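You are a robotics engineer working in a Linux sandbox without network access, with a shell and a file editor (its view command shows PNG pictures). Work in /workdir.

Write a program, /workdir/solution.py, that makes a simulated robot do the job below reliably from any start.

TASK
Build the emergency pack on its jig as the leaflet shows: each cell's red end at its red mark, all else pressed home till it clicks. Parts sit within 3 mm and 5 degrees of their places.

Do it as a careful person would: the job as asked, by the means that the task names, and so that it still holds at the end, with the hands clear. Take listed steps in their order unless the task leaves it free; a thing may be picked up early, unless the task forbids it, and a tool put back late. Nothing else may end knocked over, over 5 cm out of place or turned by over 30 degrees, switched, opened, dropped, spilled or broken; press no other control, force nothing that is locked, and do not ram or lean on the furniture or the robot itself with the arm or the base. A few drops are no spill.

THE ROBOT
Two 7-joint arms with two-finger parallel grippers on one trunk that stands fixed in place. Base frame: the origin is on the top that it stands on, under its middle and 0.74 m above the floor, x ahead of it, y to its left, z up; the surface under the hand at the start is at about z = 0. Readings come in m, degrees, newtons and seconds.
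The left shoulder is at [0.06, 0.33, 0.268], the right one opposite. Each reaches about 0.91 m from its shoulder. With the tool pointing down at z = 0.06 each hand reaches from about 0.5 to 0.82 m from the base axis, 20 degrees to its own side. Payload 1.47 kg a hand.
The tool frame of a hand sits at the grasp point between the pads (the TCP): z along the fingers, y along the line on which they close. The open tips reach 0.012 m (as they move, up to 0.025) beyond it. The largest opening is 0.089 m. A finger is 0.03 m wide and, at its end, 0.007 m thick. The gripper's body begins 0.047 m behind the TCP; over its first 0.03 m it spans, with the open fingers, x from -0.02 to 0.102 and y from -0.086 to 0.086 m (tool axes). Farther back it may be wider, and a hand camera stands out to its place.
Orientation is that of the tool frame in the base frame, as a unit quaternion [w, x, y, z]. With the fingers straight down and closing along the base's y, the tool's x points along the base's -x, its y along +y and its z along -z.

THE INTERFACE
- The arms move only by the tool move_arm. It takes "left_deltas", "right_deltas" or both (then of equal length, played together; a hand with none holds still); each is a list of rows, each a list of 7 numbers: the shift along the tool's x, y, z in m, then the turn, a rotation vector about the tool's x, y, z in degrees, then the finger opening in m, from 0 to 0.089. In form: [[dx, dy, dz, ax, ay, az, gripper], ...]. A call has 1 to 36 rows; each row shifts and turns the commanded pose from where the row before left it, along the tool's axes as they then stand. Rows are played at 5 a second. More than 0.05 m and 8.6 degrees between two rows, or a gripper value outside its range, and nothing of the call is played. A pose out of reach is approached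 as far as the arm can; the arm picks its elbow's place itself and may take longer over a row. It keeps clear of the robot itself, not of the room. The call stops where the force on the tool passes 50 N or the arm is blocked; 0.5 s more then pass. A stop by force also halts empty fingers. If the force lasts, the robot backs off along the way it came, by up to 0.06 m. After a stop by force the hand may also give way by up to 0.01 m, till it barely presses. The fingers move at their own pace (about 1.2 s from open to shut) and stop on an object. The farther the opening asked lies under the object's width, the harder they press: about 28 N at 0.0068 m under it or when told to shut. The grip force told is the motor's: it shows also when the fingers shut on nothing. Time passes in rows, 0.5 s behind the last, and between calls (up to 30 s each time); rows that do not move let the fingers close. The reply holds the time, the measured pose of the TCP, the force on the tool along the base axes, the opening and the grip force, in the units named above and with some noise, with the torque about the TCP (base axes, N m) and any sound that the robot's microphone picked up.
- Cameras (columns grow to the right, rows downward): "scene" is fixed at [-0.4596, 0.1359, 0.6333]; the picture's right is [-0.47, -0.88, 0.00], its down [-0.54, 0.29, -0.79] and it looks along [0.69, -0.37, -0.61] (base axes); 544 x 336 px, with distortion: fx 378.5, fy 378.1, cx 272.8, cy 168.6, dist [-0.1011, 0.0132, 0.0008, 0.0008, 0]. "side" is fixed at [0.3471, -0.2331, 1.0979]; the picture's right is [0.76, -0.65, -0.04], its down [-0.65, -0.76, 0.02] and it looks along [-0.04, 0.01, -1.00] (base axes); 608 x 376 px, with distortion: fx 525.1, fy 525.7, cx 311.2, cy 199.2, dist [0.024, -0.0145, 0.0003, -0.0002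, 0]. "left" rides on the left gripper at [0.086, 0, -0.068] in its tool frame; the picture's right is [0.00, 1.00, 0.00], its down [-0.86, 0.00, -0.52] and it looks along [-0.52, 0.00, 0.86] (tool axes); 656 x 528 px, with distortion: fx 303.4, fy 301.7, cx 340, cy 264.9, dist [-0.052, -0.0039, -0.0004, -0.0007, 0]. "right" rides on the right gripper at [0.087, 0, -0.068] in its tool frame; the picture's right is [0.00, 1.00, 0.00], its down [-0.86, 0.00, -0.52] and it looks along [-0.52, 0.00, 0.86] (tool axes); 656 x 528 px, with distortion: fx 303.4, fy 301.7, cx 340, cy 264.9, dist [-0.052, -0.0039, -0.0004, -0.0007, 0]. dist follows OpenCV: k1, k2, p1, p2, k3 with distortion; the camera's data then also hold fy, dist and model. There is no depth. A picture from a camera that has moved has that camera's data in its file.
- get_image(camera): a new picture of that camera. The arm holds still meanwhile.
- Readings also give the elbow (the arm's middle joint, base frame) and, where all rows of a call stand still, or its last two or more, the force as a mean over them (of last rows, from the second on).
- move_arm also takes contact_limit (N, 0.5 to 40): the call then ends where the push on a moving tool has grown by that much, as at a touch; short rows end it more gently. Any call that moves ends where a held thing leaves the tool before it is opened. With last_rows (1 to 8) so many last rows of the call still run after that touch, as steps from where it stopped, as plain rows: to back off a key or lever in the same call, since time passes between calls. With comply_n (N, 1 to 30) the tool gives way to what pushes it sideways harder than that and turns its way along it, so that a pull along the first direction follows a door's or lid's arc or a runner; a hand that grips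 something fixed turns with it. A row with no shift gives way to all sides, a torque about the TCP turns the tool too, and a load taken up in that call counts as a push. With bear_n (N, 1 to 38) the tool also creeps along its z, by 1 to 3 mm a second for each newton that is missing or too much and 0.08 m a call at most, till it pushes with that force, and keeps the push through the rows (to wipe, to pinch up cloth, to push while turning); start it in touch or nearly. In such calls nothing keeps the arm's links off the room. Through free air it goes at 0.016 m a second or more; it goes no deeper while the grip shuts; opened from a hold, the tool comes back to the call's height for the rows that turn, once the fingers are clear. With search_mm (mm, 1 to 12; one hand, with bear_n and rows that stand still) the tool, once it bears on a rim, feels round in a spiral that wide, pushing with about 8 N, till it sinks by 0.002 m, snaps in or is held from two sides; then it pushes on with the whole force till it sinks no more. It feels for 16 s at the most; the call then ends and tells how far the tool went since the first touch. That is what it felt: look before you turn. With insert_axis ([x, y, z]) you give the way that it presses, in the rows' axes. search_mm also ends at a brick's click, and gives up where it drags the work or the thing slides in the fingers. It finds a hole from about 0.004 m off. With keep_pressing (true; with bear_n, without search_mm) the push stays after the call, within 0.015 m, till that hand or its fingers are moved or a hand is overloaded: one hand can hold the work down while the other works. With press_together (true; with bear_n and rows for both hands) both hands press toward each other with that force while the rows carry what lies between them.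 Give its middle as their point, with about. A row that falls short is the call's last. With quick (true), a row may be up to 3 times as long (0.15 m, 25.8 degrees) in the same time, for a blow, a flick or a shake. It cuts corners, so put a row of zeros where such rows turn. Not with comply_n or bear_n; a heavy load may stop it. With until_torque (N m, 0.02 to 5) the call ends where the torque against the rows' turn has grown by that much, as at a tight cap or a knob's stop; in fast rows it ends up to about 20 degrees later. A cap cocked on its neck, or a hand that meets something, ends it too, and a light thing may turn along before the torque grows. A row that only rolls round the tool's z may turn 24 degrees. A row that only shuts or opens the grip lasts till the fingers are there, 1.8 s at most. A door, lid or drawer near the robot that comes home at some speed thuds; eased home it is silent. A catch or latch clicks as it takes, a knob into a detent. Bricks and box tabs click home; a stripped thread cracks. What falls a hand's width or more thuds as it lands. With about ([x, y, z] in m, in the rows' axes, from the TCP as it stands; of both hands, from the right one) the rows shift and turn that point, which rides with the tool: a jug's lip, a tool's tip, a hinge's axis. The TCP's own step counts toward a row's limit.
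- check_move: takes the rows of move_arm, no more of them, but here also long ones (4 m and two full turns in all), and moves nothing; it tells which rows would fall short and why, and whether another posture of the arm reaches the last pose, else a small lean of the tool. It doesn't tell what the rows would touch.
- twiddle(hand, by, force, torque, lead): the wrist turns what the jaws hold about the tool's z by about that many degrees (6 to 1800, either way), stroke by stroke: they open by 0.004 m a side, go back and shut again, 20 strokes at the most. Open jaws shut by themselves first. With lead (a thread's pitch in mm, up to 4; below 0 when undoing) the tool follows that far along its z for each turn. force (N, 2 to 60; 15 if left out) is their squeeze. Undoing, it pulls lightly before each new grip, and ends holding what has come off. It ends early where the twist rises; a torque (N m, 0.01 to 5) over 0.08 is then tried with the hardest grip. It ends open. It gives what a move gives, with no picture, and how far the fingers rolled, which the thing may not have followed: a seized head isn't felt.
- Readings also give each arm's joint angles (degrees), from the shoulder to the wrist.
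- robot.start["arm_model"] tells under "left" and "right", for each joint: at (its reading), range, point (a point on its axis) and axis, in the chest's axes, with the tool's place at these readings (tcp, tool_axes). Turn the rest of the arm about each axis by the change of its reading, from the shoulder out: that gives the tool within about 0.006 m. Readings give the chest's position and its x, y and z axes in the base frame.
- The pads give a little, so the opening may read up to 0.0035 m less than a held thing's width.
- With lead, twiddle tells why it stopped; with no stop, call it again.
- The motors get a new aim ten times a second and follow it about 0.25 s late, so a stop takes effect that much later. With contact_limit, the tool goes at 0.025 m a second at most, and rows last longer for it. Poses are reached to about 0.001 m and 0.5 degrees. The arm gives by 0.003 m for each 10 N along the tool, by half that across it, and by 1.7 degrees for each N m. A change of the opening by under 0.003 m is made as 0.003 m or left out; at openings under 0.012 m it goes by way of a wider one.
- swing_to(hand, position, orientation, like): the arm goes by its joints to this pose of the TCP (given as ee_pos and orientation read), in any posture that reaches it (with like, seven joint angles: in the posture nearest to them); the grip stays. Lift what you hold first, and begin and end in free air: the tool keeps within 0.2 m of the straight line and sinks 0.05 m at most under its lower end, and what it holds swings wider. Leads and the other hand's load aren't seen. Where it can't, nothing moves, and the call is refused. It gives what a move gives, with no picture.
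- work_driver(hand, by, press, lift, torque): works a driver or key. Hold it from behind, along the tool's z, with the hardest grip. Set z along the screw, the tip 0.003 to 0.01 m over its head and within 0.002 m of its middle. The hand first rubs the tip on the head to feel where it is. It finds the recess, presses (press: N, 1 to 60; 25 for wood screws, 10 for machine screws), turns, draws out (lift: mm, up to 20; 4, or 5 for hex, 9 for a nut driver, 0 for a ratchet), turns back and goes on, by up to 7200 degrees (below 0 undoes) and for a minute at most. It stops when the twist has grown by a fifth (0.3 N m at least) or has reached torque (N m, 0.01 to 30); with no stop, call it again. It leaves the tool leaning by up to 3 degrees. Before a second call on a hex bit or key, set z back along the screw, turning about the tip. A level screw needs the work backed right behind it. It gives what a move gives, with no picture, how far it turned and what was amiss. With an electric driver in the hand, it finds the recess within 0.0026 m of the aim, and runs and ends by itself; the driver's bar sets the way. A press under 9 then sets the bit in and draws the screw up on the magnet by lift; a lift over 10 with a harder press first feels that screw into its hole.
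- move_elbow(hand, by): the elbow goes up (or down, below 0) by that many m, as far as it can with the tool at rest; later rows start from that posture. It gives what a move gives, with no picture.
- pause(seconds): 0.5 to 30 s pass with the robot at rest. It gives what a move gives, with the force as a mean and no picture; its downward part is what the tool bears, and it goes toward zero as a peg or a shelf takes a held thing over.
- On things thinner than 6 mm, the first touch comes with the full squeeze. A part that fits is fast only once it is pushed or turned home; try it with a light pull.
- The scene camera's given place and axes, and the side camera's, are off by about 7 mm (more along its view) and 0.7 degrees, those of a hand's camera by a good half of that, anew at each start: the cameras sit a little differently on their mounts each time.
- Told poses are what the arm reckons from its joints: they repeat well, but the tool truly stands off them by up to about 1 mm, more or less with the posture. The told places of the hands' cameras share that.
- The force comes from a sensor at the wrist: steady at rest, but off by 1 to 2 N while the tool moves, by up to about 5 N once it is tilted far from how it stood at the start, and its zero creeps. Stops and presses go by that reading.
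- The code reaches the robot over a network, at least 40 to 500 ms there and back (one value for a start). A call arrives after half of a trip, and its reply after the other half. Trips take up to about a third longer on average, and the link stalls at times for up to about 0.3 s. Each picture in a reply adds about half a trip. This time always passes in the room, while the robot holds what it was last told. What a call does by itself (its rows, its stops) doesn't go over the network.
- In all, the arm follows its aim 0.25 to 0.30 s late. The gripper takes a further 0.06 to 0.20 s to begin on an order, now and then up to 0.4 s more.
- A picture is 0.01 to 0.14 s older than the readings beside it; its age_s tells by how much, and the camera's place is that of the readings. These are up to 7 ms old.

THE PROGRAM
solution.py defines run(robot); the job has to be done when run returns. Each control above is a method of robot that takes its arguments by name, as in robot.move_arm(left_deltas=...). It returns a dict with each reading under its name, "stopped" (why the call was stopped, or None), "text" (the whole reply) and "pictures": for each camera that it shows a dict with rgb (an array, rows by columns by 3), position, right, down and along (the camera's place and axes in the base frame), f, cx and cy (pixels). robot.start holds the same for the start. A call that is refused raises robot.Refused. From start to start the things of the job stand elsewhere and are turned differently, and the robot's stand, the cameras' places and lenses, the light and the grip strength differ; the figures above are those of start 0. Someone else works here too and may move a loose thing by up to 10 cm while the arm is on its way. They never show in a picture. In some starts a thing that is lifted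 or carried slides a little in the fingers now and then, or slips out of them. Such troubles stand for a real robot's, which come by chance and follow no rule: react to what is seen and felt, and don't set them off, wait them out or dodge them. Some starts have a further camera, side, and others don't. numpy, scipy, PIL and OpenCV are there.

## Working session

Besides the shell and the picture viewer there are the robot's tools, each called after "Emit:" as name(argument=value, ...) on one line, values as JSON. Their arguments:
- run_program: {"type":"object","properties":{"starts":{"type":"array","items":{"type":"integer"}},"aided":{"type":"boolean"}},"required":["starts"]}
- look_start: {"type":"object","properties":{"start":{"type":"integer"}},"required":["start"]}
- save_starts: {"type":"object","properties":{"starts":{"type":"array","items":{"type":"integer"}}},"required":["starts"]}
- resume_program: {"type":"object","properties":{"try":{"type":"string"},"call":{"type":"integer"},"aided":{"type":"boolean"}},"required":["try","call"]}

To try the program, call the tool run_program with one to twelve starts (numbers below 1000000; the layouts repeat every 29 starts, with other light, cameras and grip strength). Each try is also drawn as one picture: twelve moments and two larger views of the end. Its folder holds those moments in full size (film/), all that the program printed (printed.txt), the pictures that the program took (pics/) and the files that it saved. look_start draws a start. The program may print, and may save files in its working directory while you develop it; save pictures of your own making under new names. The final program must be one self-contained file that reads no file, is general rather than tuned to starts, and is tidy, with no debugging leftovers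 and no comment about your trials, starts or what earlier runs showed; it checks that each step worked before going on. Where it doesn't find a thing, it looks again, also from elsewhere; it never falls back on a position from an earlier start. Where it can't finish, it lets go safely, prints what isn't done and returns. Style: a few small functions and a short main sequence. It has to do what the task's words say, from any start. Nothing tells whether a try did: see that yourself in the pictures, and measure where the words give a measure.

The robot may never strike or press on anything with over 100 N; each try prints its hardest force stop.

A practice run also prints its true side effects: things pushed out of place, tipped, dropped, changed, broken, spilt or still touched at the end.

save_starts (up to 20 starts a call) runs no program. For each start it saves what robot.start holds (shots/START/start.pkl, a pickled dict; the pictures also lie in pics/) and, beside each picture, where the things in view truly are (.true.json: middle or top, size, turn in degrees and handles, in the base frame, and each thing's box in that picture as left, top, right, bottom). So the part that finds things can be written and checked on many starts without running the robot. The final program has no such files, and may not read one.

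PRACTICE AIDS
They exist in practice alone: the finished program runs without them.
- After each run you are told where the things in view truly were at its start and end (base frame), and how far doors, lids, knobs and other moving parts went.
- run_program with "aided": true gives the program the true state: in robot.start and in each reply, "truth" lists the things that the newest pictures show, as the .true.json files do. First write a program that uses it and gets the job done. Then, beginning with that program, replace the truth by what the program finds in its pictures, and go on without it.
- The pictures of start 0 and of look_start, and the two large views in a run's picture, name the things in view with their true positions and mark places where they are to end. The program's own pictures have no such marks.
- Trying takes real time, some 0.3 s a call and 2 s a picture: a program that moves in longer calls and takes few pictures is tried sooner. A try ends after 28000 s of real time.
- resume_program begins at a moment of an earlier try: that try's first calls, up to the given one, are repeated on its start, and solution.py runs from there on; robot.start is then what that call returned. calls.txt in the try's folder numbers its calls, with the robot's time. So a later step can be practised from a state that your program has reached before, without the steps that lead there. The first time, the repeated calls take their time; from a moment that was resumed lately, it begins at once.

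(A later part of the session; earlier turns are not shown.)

```bash
cd /workdir && cat dev/build.py dev/hooks.py dev/lib.py dev/show.sh dev/plantest.py
```

```text
"""build.py [final] [resume=RUN:CALL] [stop=N] [extra=file]"""
import sys,glob,pickle,zlib,base64,re
opts=dict((a.split('=')+[''])[:2] for a in sys.argv[1:])
s=''.join(open(f).read() for f in sorted(glob.glob('/workdir/src/*.py'))).rstrip()+'\n'
if 'final' in opts:
    s=''.join(l for l in s.splitlines(True) if not l.rstrip().endswith('#dev'))
else:
    if 'extra' in opts: s+='\n\n'+open(opts['extra']).read()
    s+=open('/workdir/dev/hooks.py').read()
    if 'resume' in opts:
        r,c=opts['resume'].split(':'); D=pickle.load(open(glob.glob(f'/workdir/runs/{r}*/dev.pkl')[0],'rb'))
        c=int(c)
        if c not in D['states']:
            g=D['states'][max(k for k in D['states'] if k<=c)] if any(k<=c for k in D['states']) else D['start']
            D['states'][c]=dict([p for p in D['pics'] if p['call']==c][0],seen=g['seen'],bare=g['bare'])
        s+=f"\nDEV['resume'] = {base64.b64encode(zlib.compress(pickle.dumps((int(c),D['states'][int(c)]))))!r}\n"
    if 'maxfail' in opts: s+=f"DEV['maxfail'] = {opts['maxfail']}\n"
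    if 'top' in opts: s+=f"DEV['top'] = {opts['top'].split(',')}\n"
    if 'drop' in opts: s+=f"DEV['drop'] = {opts['drop']!r}\n"
    if 'stop' in opts: s+=f"DEV['stop'] = {opts['stop']}\n"
compile(s,'solution.py','exec')
open('/workdir/solution.py','w').write(s); print(len(s.splitlines()),'lines')


# ---------------------------------------------------------------- dev hooks
import pickle, time, base64, zlib, traceback
np.set_printoptions(suppress=True, linewidth=200)
DEV = dict(calls=0, pics=[], states={}, truth=None, t=0., resume=None, stop=99)
ALL = {k.name: k for k in (*KINDS, JIG, LEAFLET)}


LOG = open('log.txt', 'w', buffering=1)


def log(*a):
    print(f"[{DEV['calls']}]", *[np.round(v, 2) if isinstance(v, (float, np.ndarray, np.floating)) else v for v in a], file=LOG)


def pack(t):
    return t and (t.kind.name, t.pose.copy(), t.distance, t.score, t.sure, t.stray)


def unpack(p):
    if p is None:
        return None
    t = Thing(ALL[p[0]], *p[1:4]); t.sure = p[4]; t.stray = len(p) > 5 and p[5]
    return t


def dump(bench, grids=True):
    return dict(jig=pack(bench.jig), leaflet=pack(bench.leaflet), loose=[pack(t) for t in bench.loose], seated=[pack(t) for t in bench.seated],
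                seen=bench.seen.copy() if grids else None, bare=bench.bare.copy() if grids else None, failures=bench.failures, clicked=bench.clicked,
                arms=[dict({k: getattr(a, k) for k in ('opening', 'held', 'rest', 'correction', 'mount', 'q', 'pose', 'aim', 'width', 'chain_data', 'holding')}, trail=a.trail[-12:], refused=list(a.refused), load=pack(a.load)) for a in bench.arms])


def restore(robot, s):
    bench = object.__new__(globals().get('_Bench', Bench))
    bench.robot, bench.arms = robot, []
    for name, d in zip(('left', 'right'), s['arms']):
        a = Arm.__new__(Arm); a.__dict__.update(d); a.robot, a.name, a.bench, a.load = robot, name, bench, unpack(d['load'])
        a.aim = d.get('aim', a.pose); a.trail = list(d.get('trail', [])); a.refused = list(d.get('refused', [])); a.holding = d.get('holding', a.width); a.squeeze = 28; a.chain = Chain(*a.chain_data); bench.arms.append(a)
    bench.stand = stand_blocks([arm.chain.foot for arm in bench.arms])
    bench.grid = np.stack(np.meshgrid(*[np.arange(SQUARE / 2 - half, half, SQUARE) for half in BENCH], [0]), -1)[:, :, 0]
    bench.jig, bench.leaflet, bench.failures, bench.seen, bench.bare = unpack(s['jig']), unpack(s['leaflet']), s['failures'], s['seen'], s['bare']
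    bench.doubts, bench.clicked = [], s.get('clicked', False)
    bench.loose, bench.seated = [unpack(p) for p in s['loose']], [unpack(p) for p in s['seated']]
    return bench


def log_picture(arm, picture):
    DEV['pics'].append(dict(dump(arm.bench, False), call=DEV['calls'], arm=arm.name))


def log_swing(arm, q, reply):
    if reply['stopped'] or abs(arm.q - q).max() > .3:
        log('SWING', arm.name, np.degrees(arm.q - q), reply["stopped"])


def notes(reply):
    skip = ('time_s', 'left_', 'right_', 'chest', 'truth', 'left joints', 'right joints', 'stops so far')
    return ' | '.join(l for l in reply['text'].split('\n') if l.strip() and not l.startswith(skip)).replace('the force on the tool changed by as much as was asked; the commanded pose now lies on the row\'s line, as far along as the tool got', 'touch')[:420]


def log_move(arm, rows, options, reply):
    extra = notes(reply)
    log('   ', arm.name[0], len(rows), np.sum(rows, 0)[:3] * 1e3, {k: v for k, v in options.items() if k not in ('insert_axis', 'comply_n')} or '', 'z', arm.pose[2, 3] * 1e3, 'e', ((inverse(arm.aim) @ arm.pose)[:3, 3] * 1e3).round(1),
        'F', arm.force, 'w', arm.width * 1e3, reply[arm.name + '_grasp_force'], extra)


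def log_things(bench):
    log('things', ' '.join(f"{t.kind.name[:4]}({t.middle[0]*1e3:.0f},{t.middle[1]*1e3:.0f},{t.score:.2f})" for t in bench.loose if not getattr(t, 'told', 0)))
    for t in bench.loose:
        t.told = 1


def log_guesses(guesses):
    log('guess', ' '.join(f"{t.kind.name[:4]}:{t.score:.2f}/{t.pose[2,2]:.0f}/{heading(t.pose[:,2]):.0f}" for t in guesses[:4]))


def log_truth(bench, thing):
    truth = DEV['truth']
    truth = truth.get('things') if isinstance(truth, dict) else truth
    if truth:
        t = min(truth, key=lambda t: np.linalg.norm(np.subtract(t['centre'], thing.middle)))
        log('truth', t['name'], (np.subtract(t['centre'], thing.middle)) * 1e3, 'yaw', t['yaw'], heading(thing.pose[:, 0]), 'tilt', t.get('tilt'))


def log_located(thing, seat):
    log('located', *([thing.kind.name, thing.middle * 1e3, 'from seat', (inverse(seat) @ thing.pose)[:3, 3] * 1e3, rotation_vector(inverse(seat) @ thing.pose), thing.score, thing.sure] if thing else [None]))
    if thing:
        log_truth(None, thing)


def log_plan(bench, thing, plan):
    log('plan', thing.kind.name, plan.purpose, plan.arm.name, plan.cost, 'at', thing.middle * 1e3, 'pitch', np.degrees(np.arcsin((plan.pose @ plan.grasp)[2, 0])), '' if plan.goal is None else plan.goal[:3, 3] * 1e3)


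def log_failure(bench, trouble):
    DEV['fails'] = DEV.get('fails', 0) + 1
    DEV['states'][DEV['calls']] = dump(bench)
    log('FAILURE', DEV['fails'], trouble)
    if DEV['fails'] >= DEV.get('maxfail', 99):
        raise SystemExit


def log_state(bench):
    DEV['states'][DEV['calls']] = dump(bench)
    log('STATE', len(bench.seated), STEPS[len(bench.seated)][0].name, 't', DEV['t'], 'cpu', time.process_time())
    if len(bench.seated) >= DEV['stop']:
        raise SystemExit


class Counted:
    def __init__(self, robot):
        self.robot = robot

    def __getattr__(self, name):
        f = getattr(self.robot, name)
        if name in ('start', 'Refused'):
            return f

        def call(**k):
            reply = f(**k)
            DEV['calls'] += 1
            DEV['t'] = reply.get('time_s', DEV['t'])
            DEV['truth'] = reply.get('truth') or DEV['truth']
            return reply
        return call


_run, _prepare, _arm_init = run, prepare, Arm.__init__


def _init(self, robot, name, bench):
    self.chain_data = robot.start['arm_model'][name], np.array(robot.start['chest position'])
    _arm_init(self, robot, name, bench)


Arm.__init__ = _init


_Bench = Bench


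def prepare(bench):
    if not DEV['resume']:
        _prepare(bench)


def Bench(robot):
    if DEV['resume']:
        DEV['calls'], s = pickle.loads(zlib.decompress(base64.b64decode(DEV['resume'])))
        DEV['start'] = s
        return restore(robot, s)
    return _Bench(robot)


def run(robot):
    try:
        _run(Counted(robot))
    except SystemExit:
        pass
    except Exception:
        print(traceback.format_exc()); log(traceback.format_exc())
    log('END t', DEV['t'], 'cpu', time.process_time()); print('calls', DEV['calls'], 't', DEV['t'], 'cpu', round(time.process_time()))
    pickle.dump(DEV, open('dev.pkl', 'wb'))


_sits_well = sits_well


def sits_well(bench, picture, thing, parent):
    ok = _sits_well(bench, picture, thing, parent)
    log_truth(bench, thing)
    if thing.kind.name in DEV.get('top', []):
        DEV['top'].remove(thing.kind.name)
        return False
    return ok


_line_up = line_up


def line_up(bench, arm, step):
    n = len(bench.seated)
    mode = DEV.get('drop', '').ljust(15, '-')[n]
    if mode != '-' and n not in DEV.setdefault('dropped', []):
        DEV['dropped'].append(n)
        rng = np.random.default_rng(n + int(abs(bench.jig.pose[0, 3]) * 1e4))
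        tool = bench.seat(step) @ inverse(arm.held)
        top = max(t.corners[:, 2].max() for t in (bench.jig, *bench.seated))
        height = top + .012 - bench.seat(step)[2, 3]
        hover(arm, tool, height)
        if mode == 'a':
            arm.line(raised(tool, rng.uniform(step.kind.entry + .002, height)), .004)
        else:
            d = bench.jig.pose[:3, :3] @ (rng.uniform(-.04, .04), rng.uniform(-.035, .035), 0)
            arm.line(spun(raised(tool, height + rng.uniform(0, .012)), tool[:3, 3], d[0], d[1], rng.uniform(-25, 25)))
        load, arm.load = arm.load, None
        arm.grip(min(OPEN, arm.width + .02))
        log('DROP', mode, step.kind.name)
        load.pose, load.stray = arm.pose @ arm.held, True
        load.pose[2, 3] = .01
        bench.loose.append(load)
        raise Trouble('dropped for practice')
    return _line_up(bench, arm, step)
import sys,pickle,time,glob,json,os; sys.path.insert(0,'/workdir/dev'); sys.path.insert(0,'/workdir')
from mont import *
import lay
for f in sorted(glob.glob('/workdir/src/*.py')): exec(compile(open(f).read(),f,'exec'))
def paint(pic): return (PALETTE[pic.classes]).astype(np.uint8)
def draw(im,pic,thing,col=(255,0,255),s=1,off=(0,0)):
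    L=inverse(pic.camera)@thing.pose; pts,n,ch=outline(pic,thing,L)
    for p in pic.pixels(moved(L,pts)): cv2.circle(im,tuple(int(v) for v in np.round(((p-off+.5)*s-.5)*16)),12,col,-1,cv2.LINE_AA,4)
    return im
def zoom(pic,things,s=3,pad=20,gamma=1,around=None):
    px=np.concatenate([pic.project(moved(t.pose,t.kind.shape.frame())) for t in (around or things)])
    lo=np.clip(px.min(0)-pad,0,600).astype(int); hi=np.clip(px.max(0)+pad,10,700).astype(int)
    im=cv2.resize((255*(pic.rgb[lo[1]:hi[1],lo[0]:hi[0]].clip(0,255)/255)**gamma).astype(np.uint8),None,fx=s,fy=s,interpolation=cv2.INTER_CUBIC)
    for t,c in zip(things,[(255,0,255),(0,255,255),(255,255,0)]*9): draw(im,pic,t,c,s,lo)
    return im
exec(open('/workdir/dev/nolog.py').read())
class Fake:
    class Refused(Exception): pass
    def __init__(s,i): s.start=pickle.load(open(f'/workdir/shots/{i}/start.pkl','rb'))
def true_jig(i):
    cells=[t for t in lay.truth(i) if 'cell' in t['name']]
    return shift(*np.mean([t['centre'] for t in cells],0)[:2])@turn(z=cells[0]['yaw'])@shift(-.255,.11)
def true_leaflet(i):
    t=[t for t in lay.truth(i) if 'leaf' in t['name']][0]
    return shift(*t['centre'][:2])@turn(z=t['yaw'])@shift(y=-.0965)
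class Sim(Fake):
    """kinematics only"""
    def __init__(s,i): Fake.__init__(s,i); s.state={k:v for k,v in s.start.items() if k!='pictures'}; s.state['stopped']=None; s.n=0
    def put(s,hand,q):
        T=s.bench.arms[hand=='right'].chain.forward(q)[0][0]; x,y,z,w=Rotation.from_matrix(T[:3,:3]).as_quat()
        s.state.update({hand+'_ee_pos':T[:3,3],hand+'_orientation':[w,x,y,z],hand+'_joint angles':np.degrees(q)}); return s.state
    def swing_to(s,hand,position,orientation,like): s.n+=1; return s.put(hand,np.radians(like))
    def move_arm(s,left_deltas=None,right_deltas=None,**k):
        hand='left' if left_deltas else 'right'; a=s.bench.arms[hand=='right']; T=a.pose
        for r in left_deltas or right_deltas: T=T@shift(*r[:3])@turn(*r[3:6])
        s.state[hand+'_opening']=r[6]
        return s.put(hand,a.chain.solve(T,a.q)[0][0])
def sim_bench(i):
    r=Sim(i); r.bench=B=Bench(r); return B
KEY={'case':CASE,'board':BOARD,'fuse':FUSE,'relay':RELAY,'green lamp':GREEN,'orange':ORANGE,'cord':CORD,'cell':CELL,'lid':LID,'cover':COVER,'lens':LENS,'button':BUTTON}
def kind_of(n): return next((k for s,k in KEY.items() if s in n),None)
def true_bench(i,rng=None):
    B=sim_bench(i); B.jig=Thing(JIG,true_jig(i)); B.leaflet=Thing(LEAFLET,true_leaflet(i)@LEAN); B.make_room()
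    for t in lay.truth(i):
        k=kind_of(t['name'])
        if k:
            rest=k.rests[1 if k is FUSE else 2 if k in(GREEN,ORANGE,CORD) else 0]
            B.loose.append(Thing(k,shift(*t['centre'][:2])@turn(z=t['yaw']+(rng.integers(4)*90 if rng and k.socket else 0))@rest))
    sq=B.squares; balls=np.c_[sq.reshape(-1,3),np.zeros(B.bare.size)][:,None]
    B.bare=(clearance(balls,[t.block() for t in B.things]+B.tall).reshape(B.bare.shape)>.01)&(abs(B.grid[...,0])<.5)&(abs(B.grid[...,1]+.05)<.3); B.seen[:]=True
    return B
_h={}; _src=open('/workdir/dev/hooks.py').read(); exec(_src[:_src.index('LOG =')]+_src[_src.index('def pack('):_src.index('def log_picture(')])
class Run:
    def __init__(s,r,st='*'):
        s.dir=glob.glob(f'/workdir/runs/{int(r):03d}_start{st}')[0]; s.D=pickle.load(open(s.dir+'/dev.pkl','rb'))
        s.files=[f for f in sorted(glob.glob(s.dir+'/pics/*.png')) if not os.path.basename(f).startswith('000')]
        s.files.sort(key=lambda f:int(os.path.basename(f).split('_')[0])); s.files=s.files[-len(s.D['pics']):]
        s.calls=[p['call'] for p in s.D['pics']]
    def data(s,call):
        f=s.files[s.calls.index(call)]; d=json.load(open(f[:-4]+'.json')); d['rgb']=cv2.imread(f)[...,::-1].copy(); return d
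    def get(s,call,dress=True):
        st=s.D['pics'][s.calls.index(call)]; B=restore(None,st); arm=B.arms[st['arm']=='right']
        B.seen,B.bare=np.zeros((2,*B.grid.shape[:2]),bool)
        pic=Picture(s.data(call),arm.correction)
        if dress: B.dress(pic,arm)
        return B,arm,pic
def full(pic,things,s=1):
    im=cv2.resize(pic.rgb.clip(0,255).astype(np.uint8),None,fx=s,fy=s,interpolation=cv2.INTER_CUBIC)
    for t,c in zip(things,[(255,0,255),(0,255,255),(255,255,0)]*9): draw(im,pic,t,c,s)
    return im
#!/bin/bash
# show.sh RUN FROM TO [all]
if [ -n "$4" ]; then F='^$'; else F='^\[[0-9]*\]     [lr] '; fi
grep -av "$F" /workdir/runs/$1/log.txt | awk -F'[][]' -v a=$2 -v b=$3 '$2>=a && $2<=b' | cut -c1-${W:-200}
import sys
from lib import *
Arm.picture=lambda self:None
def test(i,seed=0,verbose=False):
    B=true_bench(i,np.random.default_rng(seed) if seed else None); out=[]; t0=time.process_time()
    for st in STEPS:
        B.failures=0; seat=B.parent(st).pose@st.seat; s=st.kind.name[:4]+':'
        thing=next((t for t in B.loose if t.kind is st.kind),None)
        if thing is None:
            B.seated.append(Thing(st.kind,seat)); continue
        for n in range(5):
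            stage='look'
            try:
                for a in B.arms:
                    if a.load: a.load=None
                B.close_look(thing)
                stage='plan'; plan=choose_plan(B,thing,seat); arm=plan.arm
                stage='take'; arm.other.park(); arm.grip(plan.width+SLACK); thing.pose=plan.pose; hover(arm,thing.pose@plan.grasp,LIFT)
                arm.opening=0.; arm.load,arm.held,arm.holding=thing,inverse(plan.grasp),(0,0); B.loose.remove(thing); B.bare|=B.footprint(thing)
                try:
                    if plan.goal is None:
                        stage='seat'; top=max(moved(t.pose,t.kind.shape.corners)[:,2].max() for t in (B.jig,*B.seated))
                        hover(arm,seat@plan.grasp,top+.012-seat[2,3]); arm.load=None; thing.pose=seat; B.seated.append(thing); s+=f'S{arm.name[0]}{plan.cost:.0f}'; break
                    stage='put'; hover(arm,plan.goal@plan.grasp,LIFT)
                except Trouble:
                    B.loose.append(thing); raise
                arm.load=None; B.loose.append(thing); g=plan.goal
                tip=plan.purpose=='tip'
                if tip:
                    T=g@plan.grasp@turn(y=90+(TIP_TO-TIP_FROM))@inverse(plan.grasp); T=resting(thing.kind.shape,T)[0]
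                    thing.pose=shift(*moved(g,thing.kind.shape.middle)[:2])@T
                else: thing.pose=g
                s+=('T' if tip else 'M')+arm.name[0]+('' if tip else f'({np.degrees(np.arcsin((g@plan.grasp)[2,0])):.0f})')
            except Trouble as e:
                B.failures+=1; s+=f'[{stage}]'
                if verbose: print(st.kind.name,stage,e,thing.middle.round(3))
        else:
            s+='FAIL'; B.loose.remove(thing); thing.pose=seat; B.seated.append(thing)
        out.append(s)
    print(i,' '.join(o for o in out if verbose or '[' in o or 'M' in o or o[-1] not in '012'),'swings',B.robot.n,'cpu',round(time.process_time()-t0),flush=True)
if __name__=='__main__':
    for i in sys.argv[2:]: test(int(i),int(sys.argv[1]))
```

```bash
cd /workdir && (OMP_NUM_THREADS=1 python3 dev/plantest.py 1 $(seq 0 14) > /tmp/p1.txt 2>&1 & OMP_NUM_THREADS=1 python3 dev/plantest.py 1 $(seq 15 28) > /tmp/p2.txt 2>&1; wait); cat /tmp/p1.txt /tmp/p2.txt; df -h /workdir | tail -1; du -sh runs
```

```text
0 case:Sr4 fuse:Mr(-20)TrSr0 gree:Mr(-20)TrSr0 oran:Mr(-0)TrSr0 cord:Ml(-0)TrSr0 swings 127 cpu 17
1 fuse:Ml(-0)TlSl0 swings 110 cpu 10
2 fuse:Mr(-20)TrSr0 cord:Mr(-30)TrSr0 swings 113 cpu 12
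3 rela:Ml(-10)Sl0 cord:Ml(-30)TlSl0 cord:Ml(-0)TlSl0 swings 123 cpu 14
4 fuse:Ml(-30)TlSl0 rela:Ml(-40)Sl0 gree:Ml(-0)TlSl0 swings 129 cpu 13
5 rela:Ml(-20)Sl0 gree:Ml(-0)TlSl0 cord:Ml(-0)TlSl0 swings 113 cpu 13
6 rela:Ml(-40)Sl0 oran:Ml(-10)TlSl0 swings 107 cpu 11
7 gree:Mr(-0)TrSr0 cell:Sl3 butt:Sr3 swings 127 cpu 11
8 cord:Mr(-10)TrSr0 cell:Sl3 cell:Sr3 cove:Ml(-0)Sl0 swings 133 cpu 15
9 lid:Mr(50)Sr0 cove:Mr(40)Sr0 swings 109 cpu 10
10 fuse:Ml(-20)TlSl0 gree:Mr(-0)TrSr0 cord:Mr(-0)TrSr0 swings 134 cpu 17
11 oran:Ml(-0)TlSl0 cord:Ml(-0)TlSl0 cord:Ml(-30)TlSl0 swings 132 cpu 20
12 gree:Ml(-10)TlSl1 oran:Ml(-40)TlSl0 cord:Ml(-30)TlSr1 cord:Mr(-20)TrSr0 cove:Sl3 swings 137 cpu 18
13 gree:Mr(-30)TrSr0 cord:Mr(-20)TrSr0 cell:Sl3 cove:Ml(-20)Sl0 swings 138 cpu 18
14 rela:Ml(-20)Sl0 oran:Ml(-10)TlSl0 cord:Ml(-40)TlSl0 swings 119 cpu 12
15  swings 118 cpu 9
16 cord:Mr(-0)TrSr0 lens:Ml(-30)Sl0 swings 114 cpu 12
17 gree:Mr(-0)TrSr0 cord:Mr(-0)TrSr0 cove:Mr(-30)Sr1 swings 127 cpu 12
18 oran:Mr(-0)TrSr0 cord:Mr(-10)TrSr0 cove:Mr(-30)Sr0 swings 124 cpu 12
19 fuse:Mr(10)TrSr0 gree:Ml(-40)TlSl0 cord:Mr(-0)TrSr0 cove:Ml(-20)Sl0 swings 134 cpu 16
20 cord:Ml(-0)TlSl0 swings 100 cpu 12
21 cove:Mr(20)Sr0 swings 103 cpu 9
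22 rela:Sl3 gree:Mr(-20)TrSr0 swings 149 cpu 13
23 gree:Mr(-0)TrSr0 cord:Mr(-10)TrSr0 cord:Mr(10)TrSr0 swings 109 cpu 12
24 gree:Ml(-0)TlSl0 oran:Ml(-20)TlSl0 swings 125 cpu 17
25  swings 98 cpu 8
26 fuse:Mr(20)TrSr1 cord:Ml(-0)TlSl0 swings 126 cpu 13
27 fuse:Ml(-20)TrSr0 gree:Ml(-40)TlSl0 cord:Ml(-30)TrSr0 swings 124 cpu 13
28 fuse:Mr(10)TrSr0 gree:Mr(-10)TrSr0 cord:Ml(-0)TlSl0 cove:Ml(30)Sl0 swings 128 cpu 14
/dev/vda        252G  2.6G   79G   4% /
907M	runs
```

```bash
cd /workdir && python3 dev/build.py maxfail=14 && rm -rf runs/00[4-9]* runs/01*
```

```text
2089 lines
```

Emit:
run_program(starts=[5,8,11,22,28,10], aided=true)

```text
start 5: the program ran to its end; ended at 1095 s after 666 calls; force stops 0; side effects: none; picture: runs/027_start5/film.png
truly, at the start (base frame, m): white pack case middle [0.189, 0.111, 0.008], turned -106.0 degrees; charger board middle [0.416, 0.473, 0.01], turned 70.0 degrees; yellow cell middle [0.209, -0.113, 0.015], turned -93.0 degrees; yellow cell middle [0.207, -0.161, 0.015], turned -93.0 degrees; yellow cell middle [0.204, -0.209, 0.015], turned -93.0 degrees; blue relay middle [0.193, 0.475, 0.009], turned 123.0 degrees; red fuse middle [0.175, 0.421, 0.006], turned 153.0 degrees; orange mains terminal middle [0.254, 0.41, 0.007], turned -36.0 degrees; green lamp terminal middle [0.478, 0.087, 0.007], turned -170.0 degrees; cord grip middle [0.451, 0.355, 0.006], turned 161.0 degrees; cord grip middle [0.401, 0.322, 0.006], turned 131.0 degrees; long pack lid middle [0.481, -0.241, 0.015], turned -82.0 degrees; grey terminal cover middle [0.258, -0.326, 0.015], turned -27.0 degrees; red test button middle [0.405, 0.074, 0.007], turned -110.0 degrees; green charge lens middle [0.412, -0.067, 0.007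], turned -102.0 degrees; emergency pack leaflet middle [0.609, 0.092, 0.133], turned -93.0 degrees
truly, at the end (base frame, m): white pack case middle [0.33, 0.091, 0.018], turned -93.0 degrees; charger board middle [0.332, 0.134, 0.026], turned -93.0 degrees; yellow cell middle [0.325, -0.01, 0.025], turned -93.0 degrees; yellow cell middle [0.326, 0.023, 0.025], turned 87.0 degrees; yellow cell middle [0.329, 0.057, 0.026], turned -93.0 degrees; blue relay middle [0.343, 0.138, 0.027], turned 87.0 degrees; red fuse middle [0.319, 0.139, 0.026], turned 86.0 degrees; orange mains terminal middle [0.345, 0.175, 0.026], turned 86.0 degrees; green lamp terminal middle [0.323, 0.176, 0.026], turned -94.0 degrees; cord grip middle [0.347, 0.201, 0.023], turned 87.0 degrees; cord grip middle [0.324, 0.203, 0.023], turned 86.0 degrees; long pack lid middle [0.328, 0.059, 0.029], turned -93.0 degrees; grey terminal cover middle [0.335, 0.189, 0.029], turned -93.0 degrees; red test button middle [0.331, 0.13, 0.048], turned 149.0 degrees; green charge lens middle [0.33, 0.094, 0.047], turned -74.0 degrees
Trying again: the green terminal is no longer where it was seen.
The pack is built.
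calls 661 t 1094.8 cpu 70

start 8: the program ran to its end; ended at 1124 s after 645 calls; force stops 0; side effects: none; picture: runs/027_start8/film.png
truly, at the start (base frame, m): white pack case middle [0.201, -0.062, 0.008], turned -93.0 degrees; charger board middle [0.339, 0.166, 0.01], turned -81.0 degrees; yellow cell middle [0.191, -0.272, 0.015], turned -93.0 degrees; yellow cell middle [0.189, -0.32, 0.015], turned -93.0 degrees; yellow cell middle [0.187, -0.368, 0.015], turned -93.0 degrees; blue relay middle [0.472, 0.067, 0.009], turned 80.0 degrees; red fuse middle [0.41, -0.071, 0.006], turned -132.0 degrees; orange mains terminal middle [0.433, -0.024, 0.007], turned -80.0 degrees; green lamp terminal middle [0.351, 0.302, 0.007], turned 66.0 degrees; cord grip middle [0.114, -0.097, 0.006], turned -145.0 degrees; cord grip middle [0.222, 0.275, 0.006], turned -12.0 degrees; long pack lid middle [0.309, -0.342, 0.015], turned 91.0 degrees; grey terminal cover middle [0.025, -0.118, 0.015], turned -169.0 degrees; red test button middle [0.383, -0.403, 0.007], turned 2.0 degrees; green charge lens middle [0.271, -0.504, 0.007], turned -37.0 degrees; emergency pack leaflet middle [0.614, -0.094, 0.133], turned -89.0 degrees
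truly, at the end (base frame, m): white pack case middle [0.31, -0.068, 0.018], turned -93.0 degrees; charger board middle [0.313, -0.026, 0.026], turned -93.0 degrees; yellow cell middle [0.307, -0.169, 0.026], turned -93.0 degrees; yellow cell middle [0.31, -0.102, 0.025], turned -93.0 degrees; yellow cell middle [0.306, -0.136, 0.028], turned 87.0 degrees; blue relay middle [0.323, -0.022, 0.027], turned -93.0 degrees; red fuse middle [0.3, -0.021, 0.026], turned 87.0 degrees; orange mains terminal middle [0.326, 0.015, 0.026], turned -93.0 degrees; cord grip middle [0.304, 0.044, 0.023], turned -93.0 degrees; cord grip middle [0.327, 0.042, 0.023], turned -93.0 degrees; long pack lid middle [0.309, -0.1, 0.029], turned -93.0 degrees; grey terminal cover middle [0.315, 0.03, 0.029], turned -93.0 degrees; red test button middle [0.312, -0.03, 0.047], turned 117.0 degrees; green charge lens middle [0.31, -0.065, 0.048], turned 58.0 degrees
Trying again: the left arm was stopped: stopped (left hand): the held thing left the tool; the commanded pose is now the measured one.
Trying again: the left arm was stopped: stopped (left hand): the held thing left the tool; the commanded pose is now the measured one.
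The pack is built.
calls 644 t 1123.8 cpu 64

start 11: the program ran to its end; ended at 2158 s after 1153 calls; force stops 0; side effects: ep lens is still touched; picture: runs/027_start11/film.png
truly, at the start (base frame, m): white pack case middle [0.299, -0.188, 0.008], turned -39.0 degrees; charger board middle [-0.017, -0.14, 0.01], turned 74.0 degrees; yellow cell middle [0.449, -0.331, 0.015], turned -41.0 degrees; yellow cell middle [0.485, -0.363, 0.015], turned -41.0 degrees; yellow cell middle [0.522, -0.394, 0.015], turned -41.0 degrees; blue relay middle [0.137, -0.154, 0.009], turned -5.0 degrees; red fuse middle [0.258, 0.124, 0.006], turned -109.0 degrees; orange mains terminal middle [0.391, -0.01, 0.007], turned 46.0 degrees; green lamp terminal middle [0.219, -0.234, 0.007], turned 126.0 degrees; cord grip middle [0.478, -0.053, 0.006], turned -143.0 degrees; cord grip middle [0.114, -0.227, 0.006], turned -49.0 degrees; long pack lid middle [0.707, -0.327, 0.015], turned 51.0 degrees; grey terminal cover middle [0.52, -0.529, 0.015], turned -168.0 degrees; red test button middle [0.558, -0.086, 0.007], turned 85.0 degrees; green charge lens middle [0.589, -0.309, 0.007], turned -83.0 degrees; emergency pack leaflet middle [0.587, 0.066, 0.133], turned -43.0 degrees
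truly, at the end (base frame, m): white pack case middle [0.362, -0.111, 0.018], turned -41.0 degrees; charger board middle [0.376, -0.043, 0.016], turned -41.0 degrees; yellow cell middle [0.44, -0.177, 0.025], turned -41.0 degrees; yellow cell middle [0.414, -0.154, 0.025], turned 139.0 degrees; yellow cell middle [0.389, -0.132, 0.025], turned -41.0 degrees; blue relay middle [0.379, -0.032, 0.014], turned -41.0 degrees; red fuse middle [0.365, -0.049, 0.021], turned -41.0 degrees; orange mains terminal middle [0.352, -0.007, 0.013], turned 139.0 degrees; green lamp terminal middle [0.339, -0.022, 0.023], turned -40.0 degrees; cord grip middle [0.271, -0.047, 0.023], turned -41.0 degrees; cord grip middle [0.286, -0.03, 0.023], turned 139.0 degrees; long pack lid middle [0.457, -0.041, 0.015], turned -38.0 degrees; grey terminal cover middle [0.288, -0.047, 0.029], turned -41.0 degrees; red test button middle [0.558, -0.086, 0.007], turned 85.0 degrees; green charge lens middle [0.357, -0.111, 0.021], turned 113.0 degrees; emergency pack leaflet middle [0.587, 0.066, 0.133], turned -43.0 degrees
Trying again: the cord grip did not go into its seat.
Trying again: the lid is not in the fingers as it should be.
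Trying again: the lid is not in the fingers as it should be.
Trying again: the lens is not in the fingers as it should be.
Trying again: the lens is not in the fingers as it should be.
Trying again: the lens is not in the fingers as it should be.
Trying again: the lens is not in the fingers as it should be.
Trying again: the lens is not in the fingers as it should be.
Trying again: the lens is not in the fingers as it should be.
Trying again: the lens is not in the fingers as it should be.
Trying again: the lens is not in the fingers as it should be.
Trying again: the lens is not in the fingers as it should be.
Trying again: the lens is not in the fingers as it should be.
Trying again: the lens is not in the fingers as it should be.
calls 1150 t 2157.3 cpu 133

start 22: the program ran to its end; ended at 1014 s after 619 calls; force stops 0; side effects: none; picture: runs/027_start22/film.png
truly, at the start (base frame, m): white pack case middle [0.246, -0.006, 0.008], turned -86.0 degrees; charger board middle [0.381, 0.405, 0.01], turned -23.0 degrees; yellow cell middle [0.262, -0.215, 0.015], turned -83.0 degrees; yellow cell middle [0.267, -0.262, 0.015], turned -83.0 degrees; yellow cell middle [0.273, -0.31, 0.015], turned -83.0 degrees; blue relay middle [0.241, 0.382, 0.009], turned 43.0 degrees; red fuse middle [0.143, 0.066, 0.006], turned 126.0 degrees; orange mains terminal middle [0.39, 0.302, 0.007], turned -147.0 degrees; green lamp terminal middle [0.111, 0.175, 0.007], turned -122.0 degrees; cord grip middle [0.258, 0.21, 0.006], turned 50.0 degrees; cord grip middle [0.298, 0.277, 0.006], turned 37.0 degrees; long pack lid middle [0.532, -0.325, 0.015], turned 127.0 degrees; grey terminal cover middle [0.145, -0.158, 0.015], turned 73.0 degrees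; red test button middle [0.319, -0.408, 0.007], turned -66.0 degrees; green charge lens middle [0.349, -0.312, 0.007], turned 120.0 degrees; emergency pack leaflet middle [0.512, 0.03, 0.133], turned -84.0 degrees
truly, at the end (base frame, m): white pack case middle [0.347, 0.006, 0.018], turned -83.0 degrees; charger board middle [0.341, 0.048, 0.026], turned -83.0 degrees; yellow cell middle [0.351, -0.027, 0.025], turned -83.0 degrees; yellow cell middle [0.354, -0.061, 0.025], turned 96.0 degrees; yellow cell middle [0.358, -0.094, 0.025], turned -84.0 degrees; blue relay middle [0.351, 0.054, 0.027], turned -83.0 degrees; red fuse middle [0.328, 0.051, 0.026], turned -84.0 degrees; orange mains terminal middle [0.348, 0.091, 0.026], turned -83.0 degrees; green lamp terminal middle [0.325, 0.088, 0.026], turned 96.0 degrees; cord grip middle [0.322, 0.115, 0.023], turned -84.0 degrees; cord grip middle [0.346, 0.118, 0.023], turned 97.0 degrees; long pack lid middle [0.35, -0.025, 0.029], turned -83.0 degrees; grey terminal cover middle [0.335, 0.104, 0.029], turned -84.0 degrees; red test button middle [0.342, 0.044, 0.047], turned 105.0 degrees; green charge lens middle [0.346, 0.01, 0.047], turned 150.0 degrees
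Trying again: the fingers met something on the way to the cord grip.
The pack is built.
calls 615 t 1014.2 cpu 50

start 28: the program ran to its end; ended at 1038 s after 635 calls; force stops 0; side effects: none; picture: runs/027_start28/film.png
truly, at the start (base frame, m): white pack case middle [0.432, -0.183, 0.008], turned 137.0 degrees; charger board middle [0.223, -0.096, 0.01], turned 54.0 degrees; yellow cell middle [0.649, -0.119, 0.015], turned -5.0 degrees; yellow cell middle [0.696, -0.123, 0.015], turned -5.0 degrees; yellow cell middle [0.744, -0.127, 0.015], turned -5.0 degrees; blue relay middle [0.367, 0.128, 0.009], turned -126.0 degrees; red fuse middle [0.062, 0.131, 0.006], turned -159.0 degrees; orange mains terminal middle [0.294, 0.15, 0.007], turned -98.0 degrees; green lamp terminal middle [0.144, 0.0, 0.007], turned -34.0 degrees; cord grip middle [0.39, 0.173, 0.006], turned -16.0 degrees; cord grip middle [0.226, -0.223, 0.006], turned 77.0 degrees; long pack lid middle [0.709, 0.108, 0.015], turned 175.0 degrees; grey terminal cover middle [0.796, 0.011, 0.015], turned 136.0 degrees; red test button middle [0.631, -0.26, 0.007], turned 165.0 degrees; green charge lens middle [0.704, -0.055, 0.007], turned -120.0 degrees; emergency pack leaflet middle [0.388, 0.306, 0.133], turned -6.0 degrees
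truly, at the end (base frame, m): white pack case middle [0.448, 0.007, 0.018], turned -5.0 degrees; charger board middle [0.406, 0.011, 0.026], turned -5.0 degrees; yellow cell middle [0.481, 0.005, 0.025], turned -5.0 degrees; yellow cell middle [0.515, 0.002, 0.025], turned 175.0 degrees; yellow cell middle [0.549, -0.001, 0.025], turned -5.0 degrees; blue relay middle [0.402, 0.021, 0.027], turned -5.0 degrees; red fuse middle [0.4, -0.002, 0.026], turned 175.0 degrees; orange mains terminal middle [0.365, 0.025, 0.026], turned -5.0 degrees; green lamp terminal middle [0.363, 0.003, 0.026], turned -5.0 degrees; cord grip middle [0.338, 0.028, 0.023], turned -4.0 degrees; cord grip middle [0.336, 0.005, 0.023], turned 175.0 degrees; long pack lid middle [0.479, 0.005, 0.029], turned -5.0 degrees; grey terminal cover middle [0.35, 0.015, 0.029], turned -5.0 degrees; red test button middle [0.41, 0.01, 0.047], turned 76.0 degrees; green charge lens middle [0.444, 0.007, 0.047], turned -137.0 degrees
The pack is built.
calls 631 t 1037.7 cpu 107

start 10: the program ran to its end; ended at 1174 s after 729 calls; force stops 0; side effects: none; picture: runs/027_start10/film.png
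truly, at the start (base frame, m): white pack case middle [0.237, 0.221, 0.008], turned -88.0 degrees; charger board middle [0.369, 0.413, 0.01], turned -83.0 degrees; yellow cell middle [0.25, -0.046, 0.015], turned -89.0 degrees; yellow cell middle [0.251, -0.094, 0.015], turned -89.0 degrees; yellow cell middle [0.252, -0.142, 0.015], turned -89.0 degrees; blue relay middle [0.318, 0.508, 0.009], turned 142.0 degrees; red fuse middle [0.207, 0.425, 0.006], turned -31.0 degrees; orange mains terminal middle [0.439, 0.475, 0.007], turned 6.0 degrees; green lamp terminal middle [0.443, 0.149, 0.007], turned -14.0 degrees; cord grip middle [0.126, 0.14, 0.006], turned -92.0 degrees; cord grip middle [0.303, 0.379, 0.006], turned 19.0 degrees; long pack lid middle [0.436, -0.162, 0.015], turned 103.0 degrees; grey terminal cover middle [0.135, -0.177, 0.015], turned 120.0 degrees; red test button middle [0.349, -0.066, 0.007], turned 148.0 degrees; green charge lens middle [0.172, -0.083, 0.007], turned -70.0 degrees; emergency pack leaflet middle [0.569, 0.217, 0.133], turned -90.0 degrees
truly, at the end (base frame, m): white pack case middle [0.356, 0.166, 0.018], turned -89.0 degrees; charger board middle [0.355, 0.207, 0.026], turned -89.0 degrees; yellow cell middle [0.359, 0.064, 0.026], turned -88.0 degrees; yellow cell middle [0.358, 0.098, 0.025], turned 91.0 degrees; yellow cell middle [0.357, 0.131, 0.025], turned -89.0 degrees; blue relay middle [0.366, 0.213, 0.027], turned 92.0 degrees; red fuse middle [0.342, 0.212, 0.026], turned 91.0 degrees; orange mains terminal middle [0.366, 0.25, 0.026], turned 91.0 degrees; green lamp terminal middle [0.343, 0.249, 0.026], turned 91.0 degrees; cord grip middle [0.366, 0.277, 0.023], turned 91.0 degrees; cord grip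 middle [0.342, 0.277, 0.023], turned 91.0 degrees; long pack lid middle [0.357, 0.134, 0.029], turned -89.0 degrees; grey terminal cover middle [0.354, 0.264, 0.029], turned -89.0 degrees; red test button middle [0.356, 0.204, 0.047], turned 65.0 degrees; green charge lens middle [0.356, 0.169, 0.047], turned -46.0 degrees
Trying again: the fuse is no longer where it was seen.
Trying again: the fuse slipped out of the fingers.
Trying again: the lens slipped out of the fingers.
Not done: the cord grip may not be home.
calls 728 t 1174.0 cpu 86
```

```bash
cd /workdir; grep -a -n "STATE\|FAILURE" runs/027_start11/log.txt | cut -c1-150; echo; grep -a -n "STATE\|FAILURE" runs/027_start8/log.txt | cut -c1-150
```

```text
23:[60] STATE 0 case t 157.8 cpu 51.08
51:[81] STATE 1 board t 190.7 cpu 53.0
81:[116] STATE 2 fuse t 256.2 cpu 57.6
129:[166] STATE 3 relay t 351.3 cpu 60.8
164:[196] STATE 4 green terminal t 405.1 cpu 62.21
211:[243] STATE 5 orange terminal t 499.3 cpu 65.96
296:[326] STATE 6 cord grip t 641.3 cpu 73.1
393:[399] FAILURE 1 the cord grip did not go into its seat
430:[431] STATE 7 cord grip t 847.1 cpu 81.72
512:[512] STATE 8 cell t 996.8 cpu 89.13
541:[535] STATE 9 cell t 1037.8 cpu 90.6
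586:[576] STATE 10 cell t 1108.5 cpu 94.05
616:[599] STATE 11 lid t 1147.6 cpu 95.53
649:[625] FAILURE 2 the lid is not in the fingers as it should be
686:[656] FAILURE 3 the lid is not in the fingers as it should be
791:[731] STATE 12 cover t 1399.6 cpu 102.9
843:[770] STATE 13 lens t 1466.5 cpu 105.07
871:[798] FAILURE 4 the lens is not in the fingers as it should be
901:[825] FAILURE 5 the lens is not in the fingers as it should be
931:[852] FAILURE 6 the lens is not in the fingers as it should be
974:[892] FAILURE 7 the lens is not in the fingers as it should be
1004:[921] FAILURE 8 the lens is not in the fingers as it should be
1034:[948] FAILURE 9 the lens is not in the fingers as it should be
1065:[979] FAILURE 10 the lens is not in the fingers as it should be
1154:[1071] FAILURE 11 the lens is not in the fingers as it should be
1182:[1097] FAILURE 12 the lens is not in the fingers as it should be
1212:[1123] FAILURE 13 the lens is not in the fingers as it should be
1242:[1150] FAILURE 14 the lens is not in the fingers as it should be

24:[67] STATE 0 case t 128.0 cpu 20.49
52:[89] STATE 1 board t 163.6 cpu 22.43
82:[113] STATE 2 fuse t 202.7 cpu 24.22
130:[160] STATE 3 relay t 286.0 cpu 27.51
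163:[186] STATE 4 green terminal t 330.6 cpu 28.93
213:[241] STATE 5 orange terminal t 425.6 cpu 33.37
266:[291] STATE 6 cord grip t 510.2 cpu 37.36
320:[346] STATE 7 cord grip t 605.8 cpu 41.81
368:[400] STATE 8 cell t 696.2 cpu 45.42
375:[409] FAILURE 1 the left arm was stopped: stopped (left hand): the held thing left the tool; the commanded pose is now the measured one
382:[415] FAILURE 2 the left arm was stopped: stopped (left hand): the held thing left the tool; the commanded pose is now the measured one
427:[456] STATE 9 cell t 790.1 cpu 51.17
464:[489] STATE 10 cell t 840.2 cpu 53.49
493:[516] STATE 11 lid t 886.1 cpu 55.04
523:[541] STATE 12 cover t 930.1 cpu 56.47
572:[591] STATE 13 lens t 1032.6 cpu 61.77
605:[619] STATE 14 button t 1082.0 cpu 62.99
```

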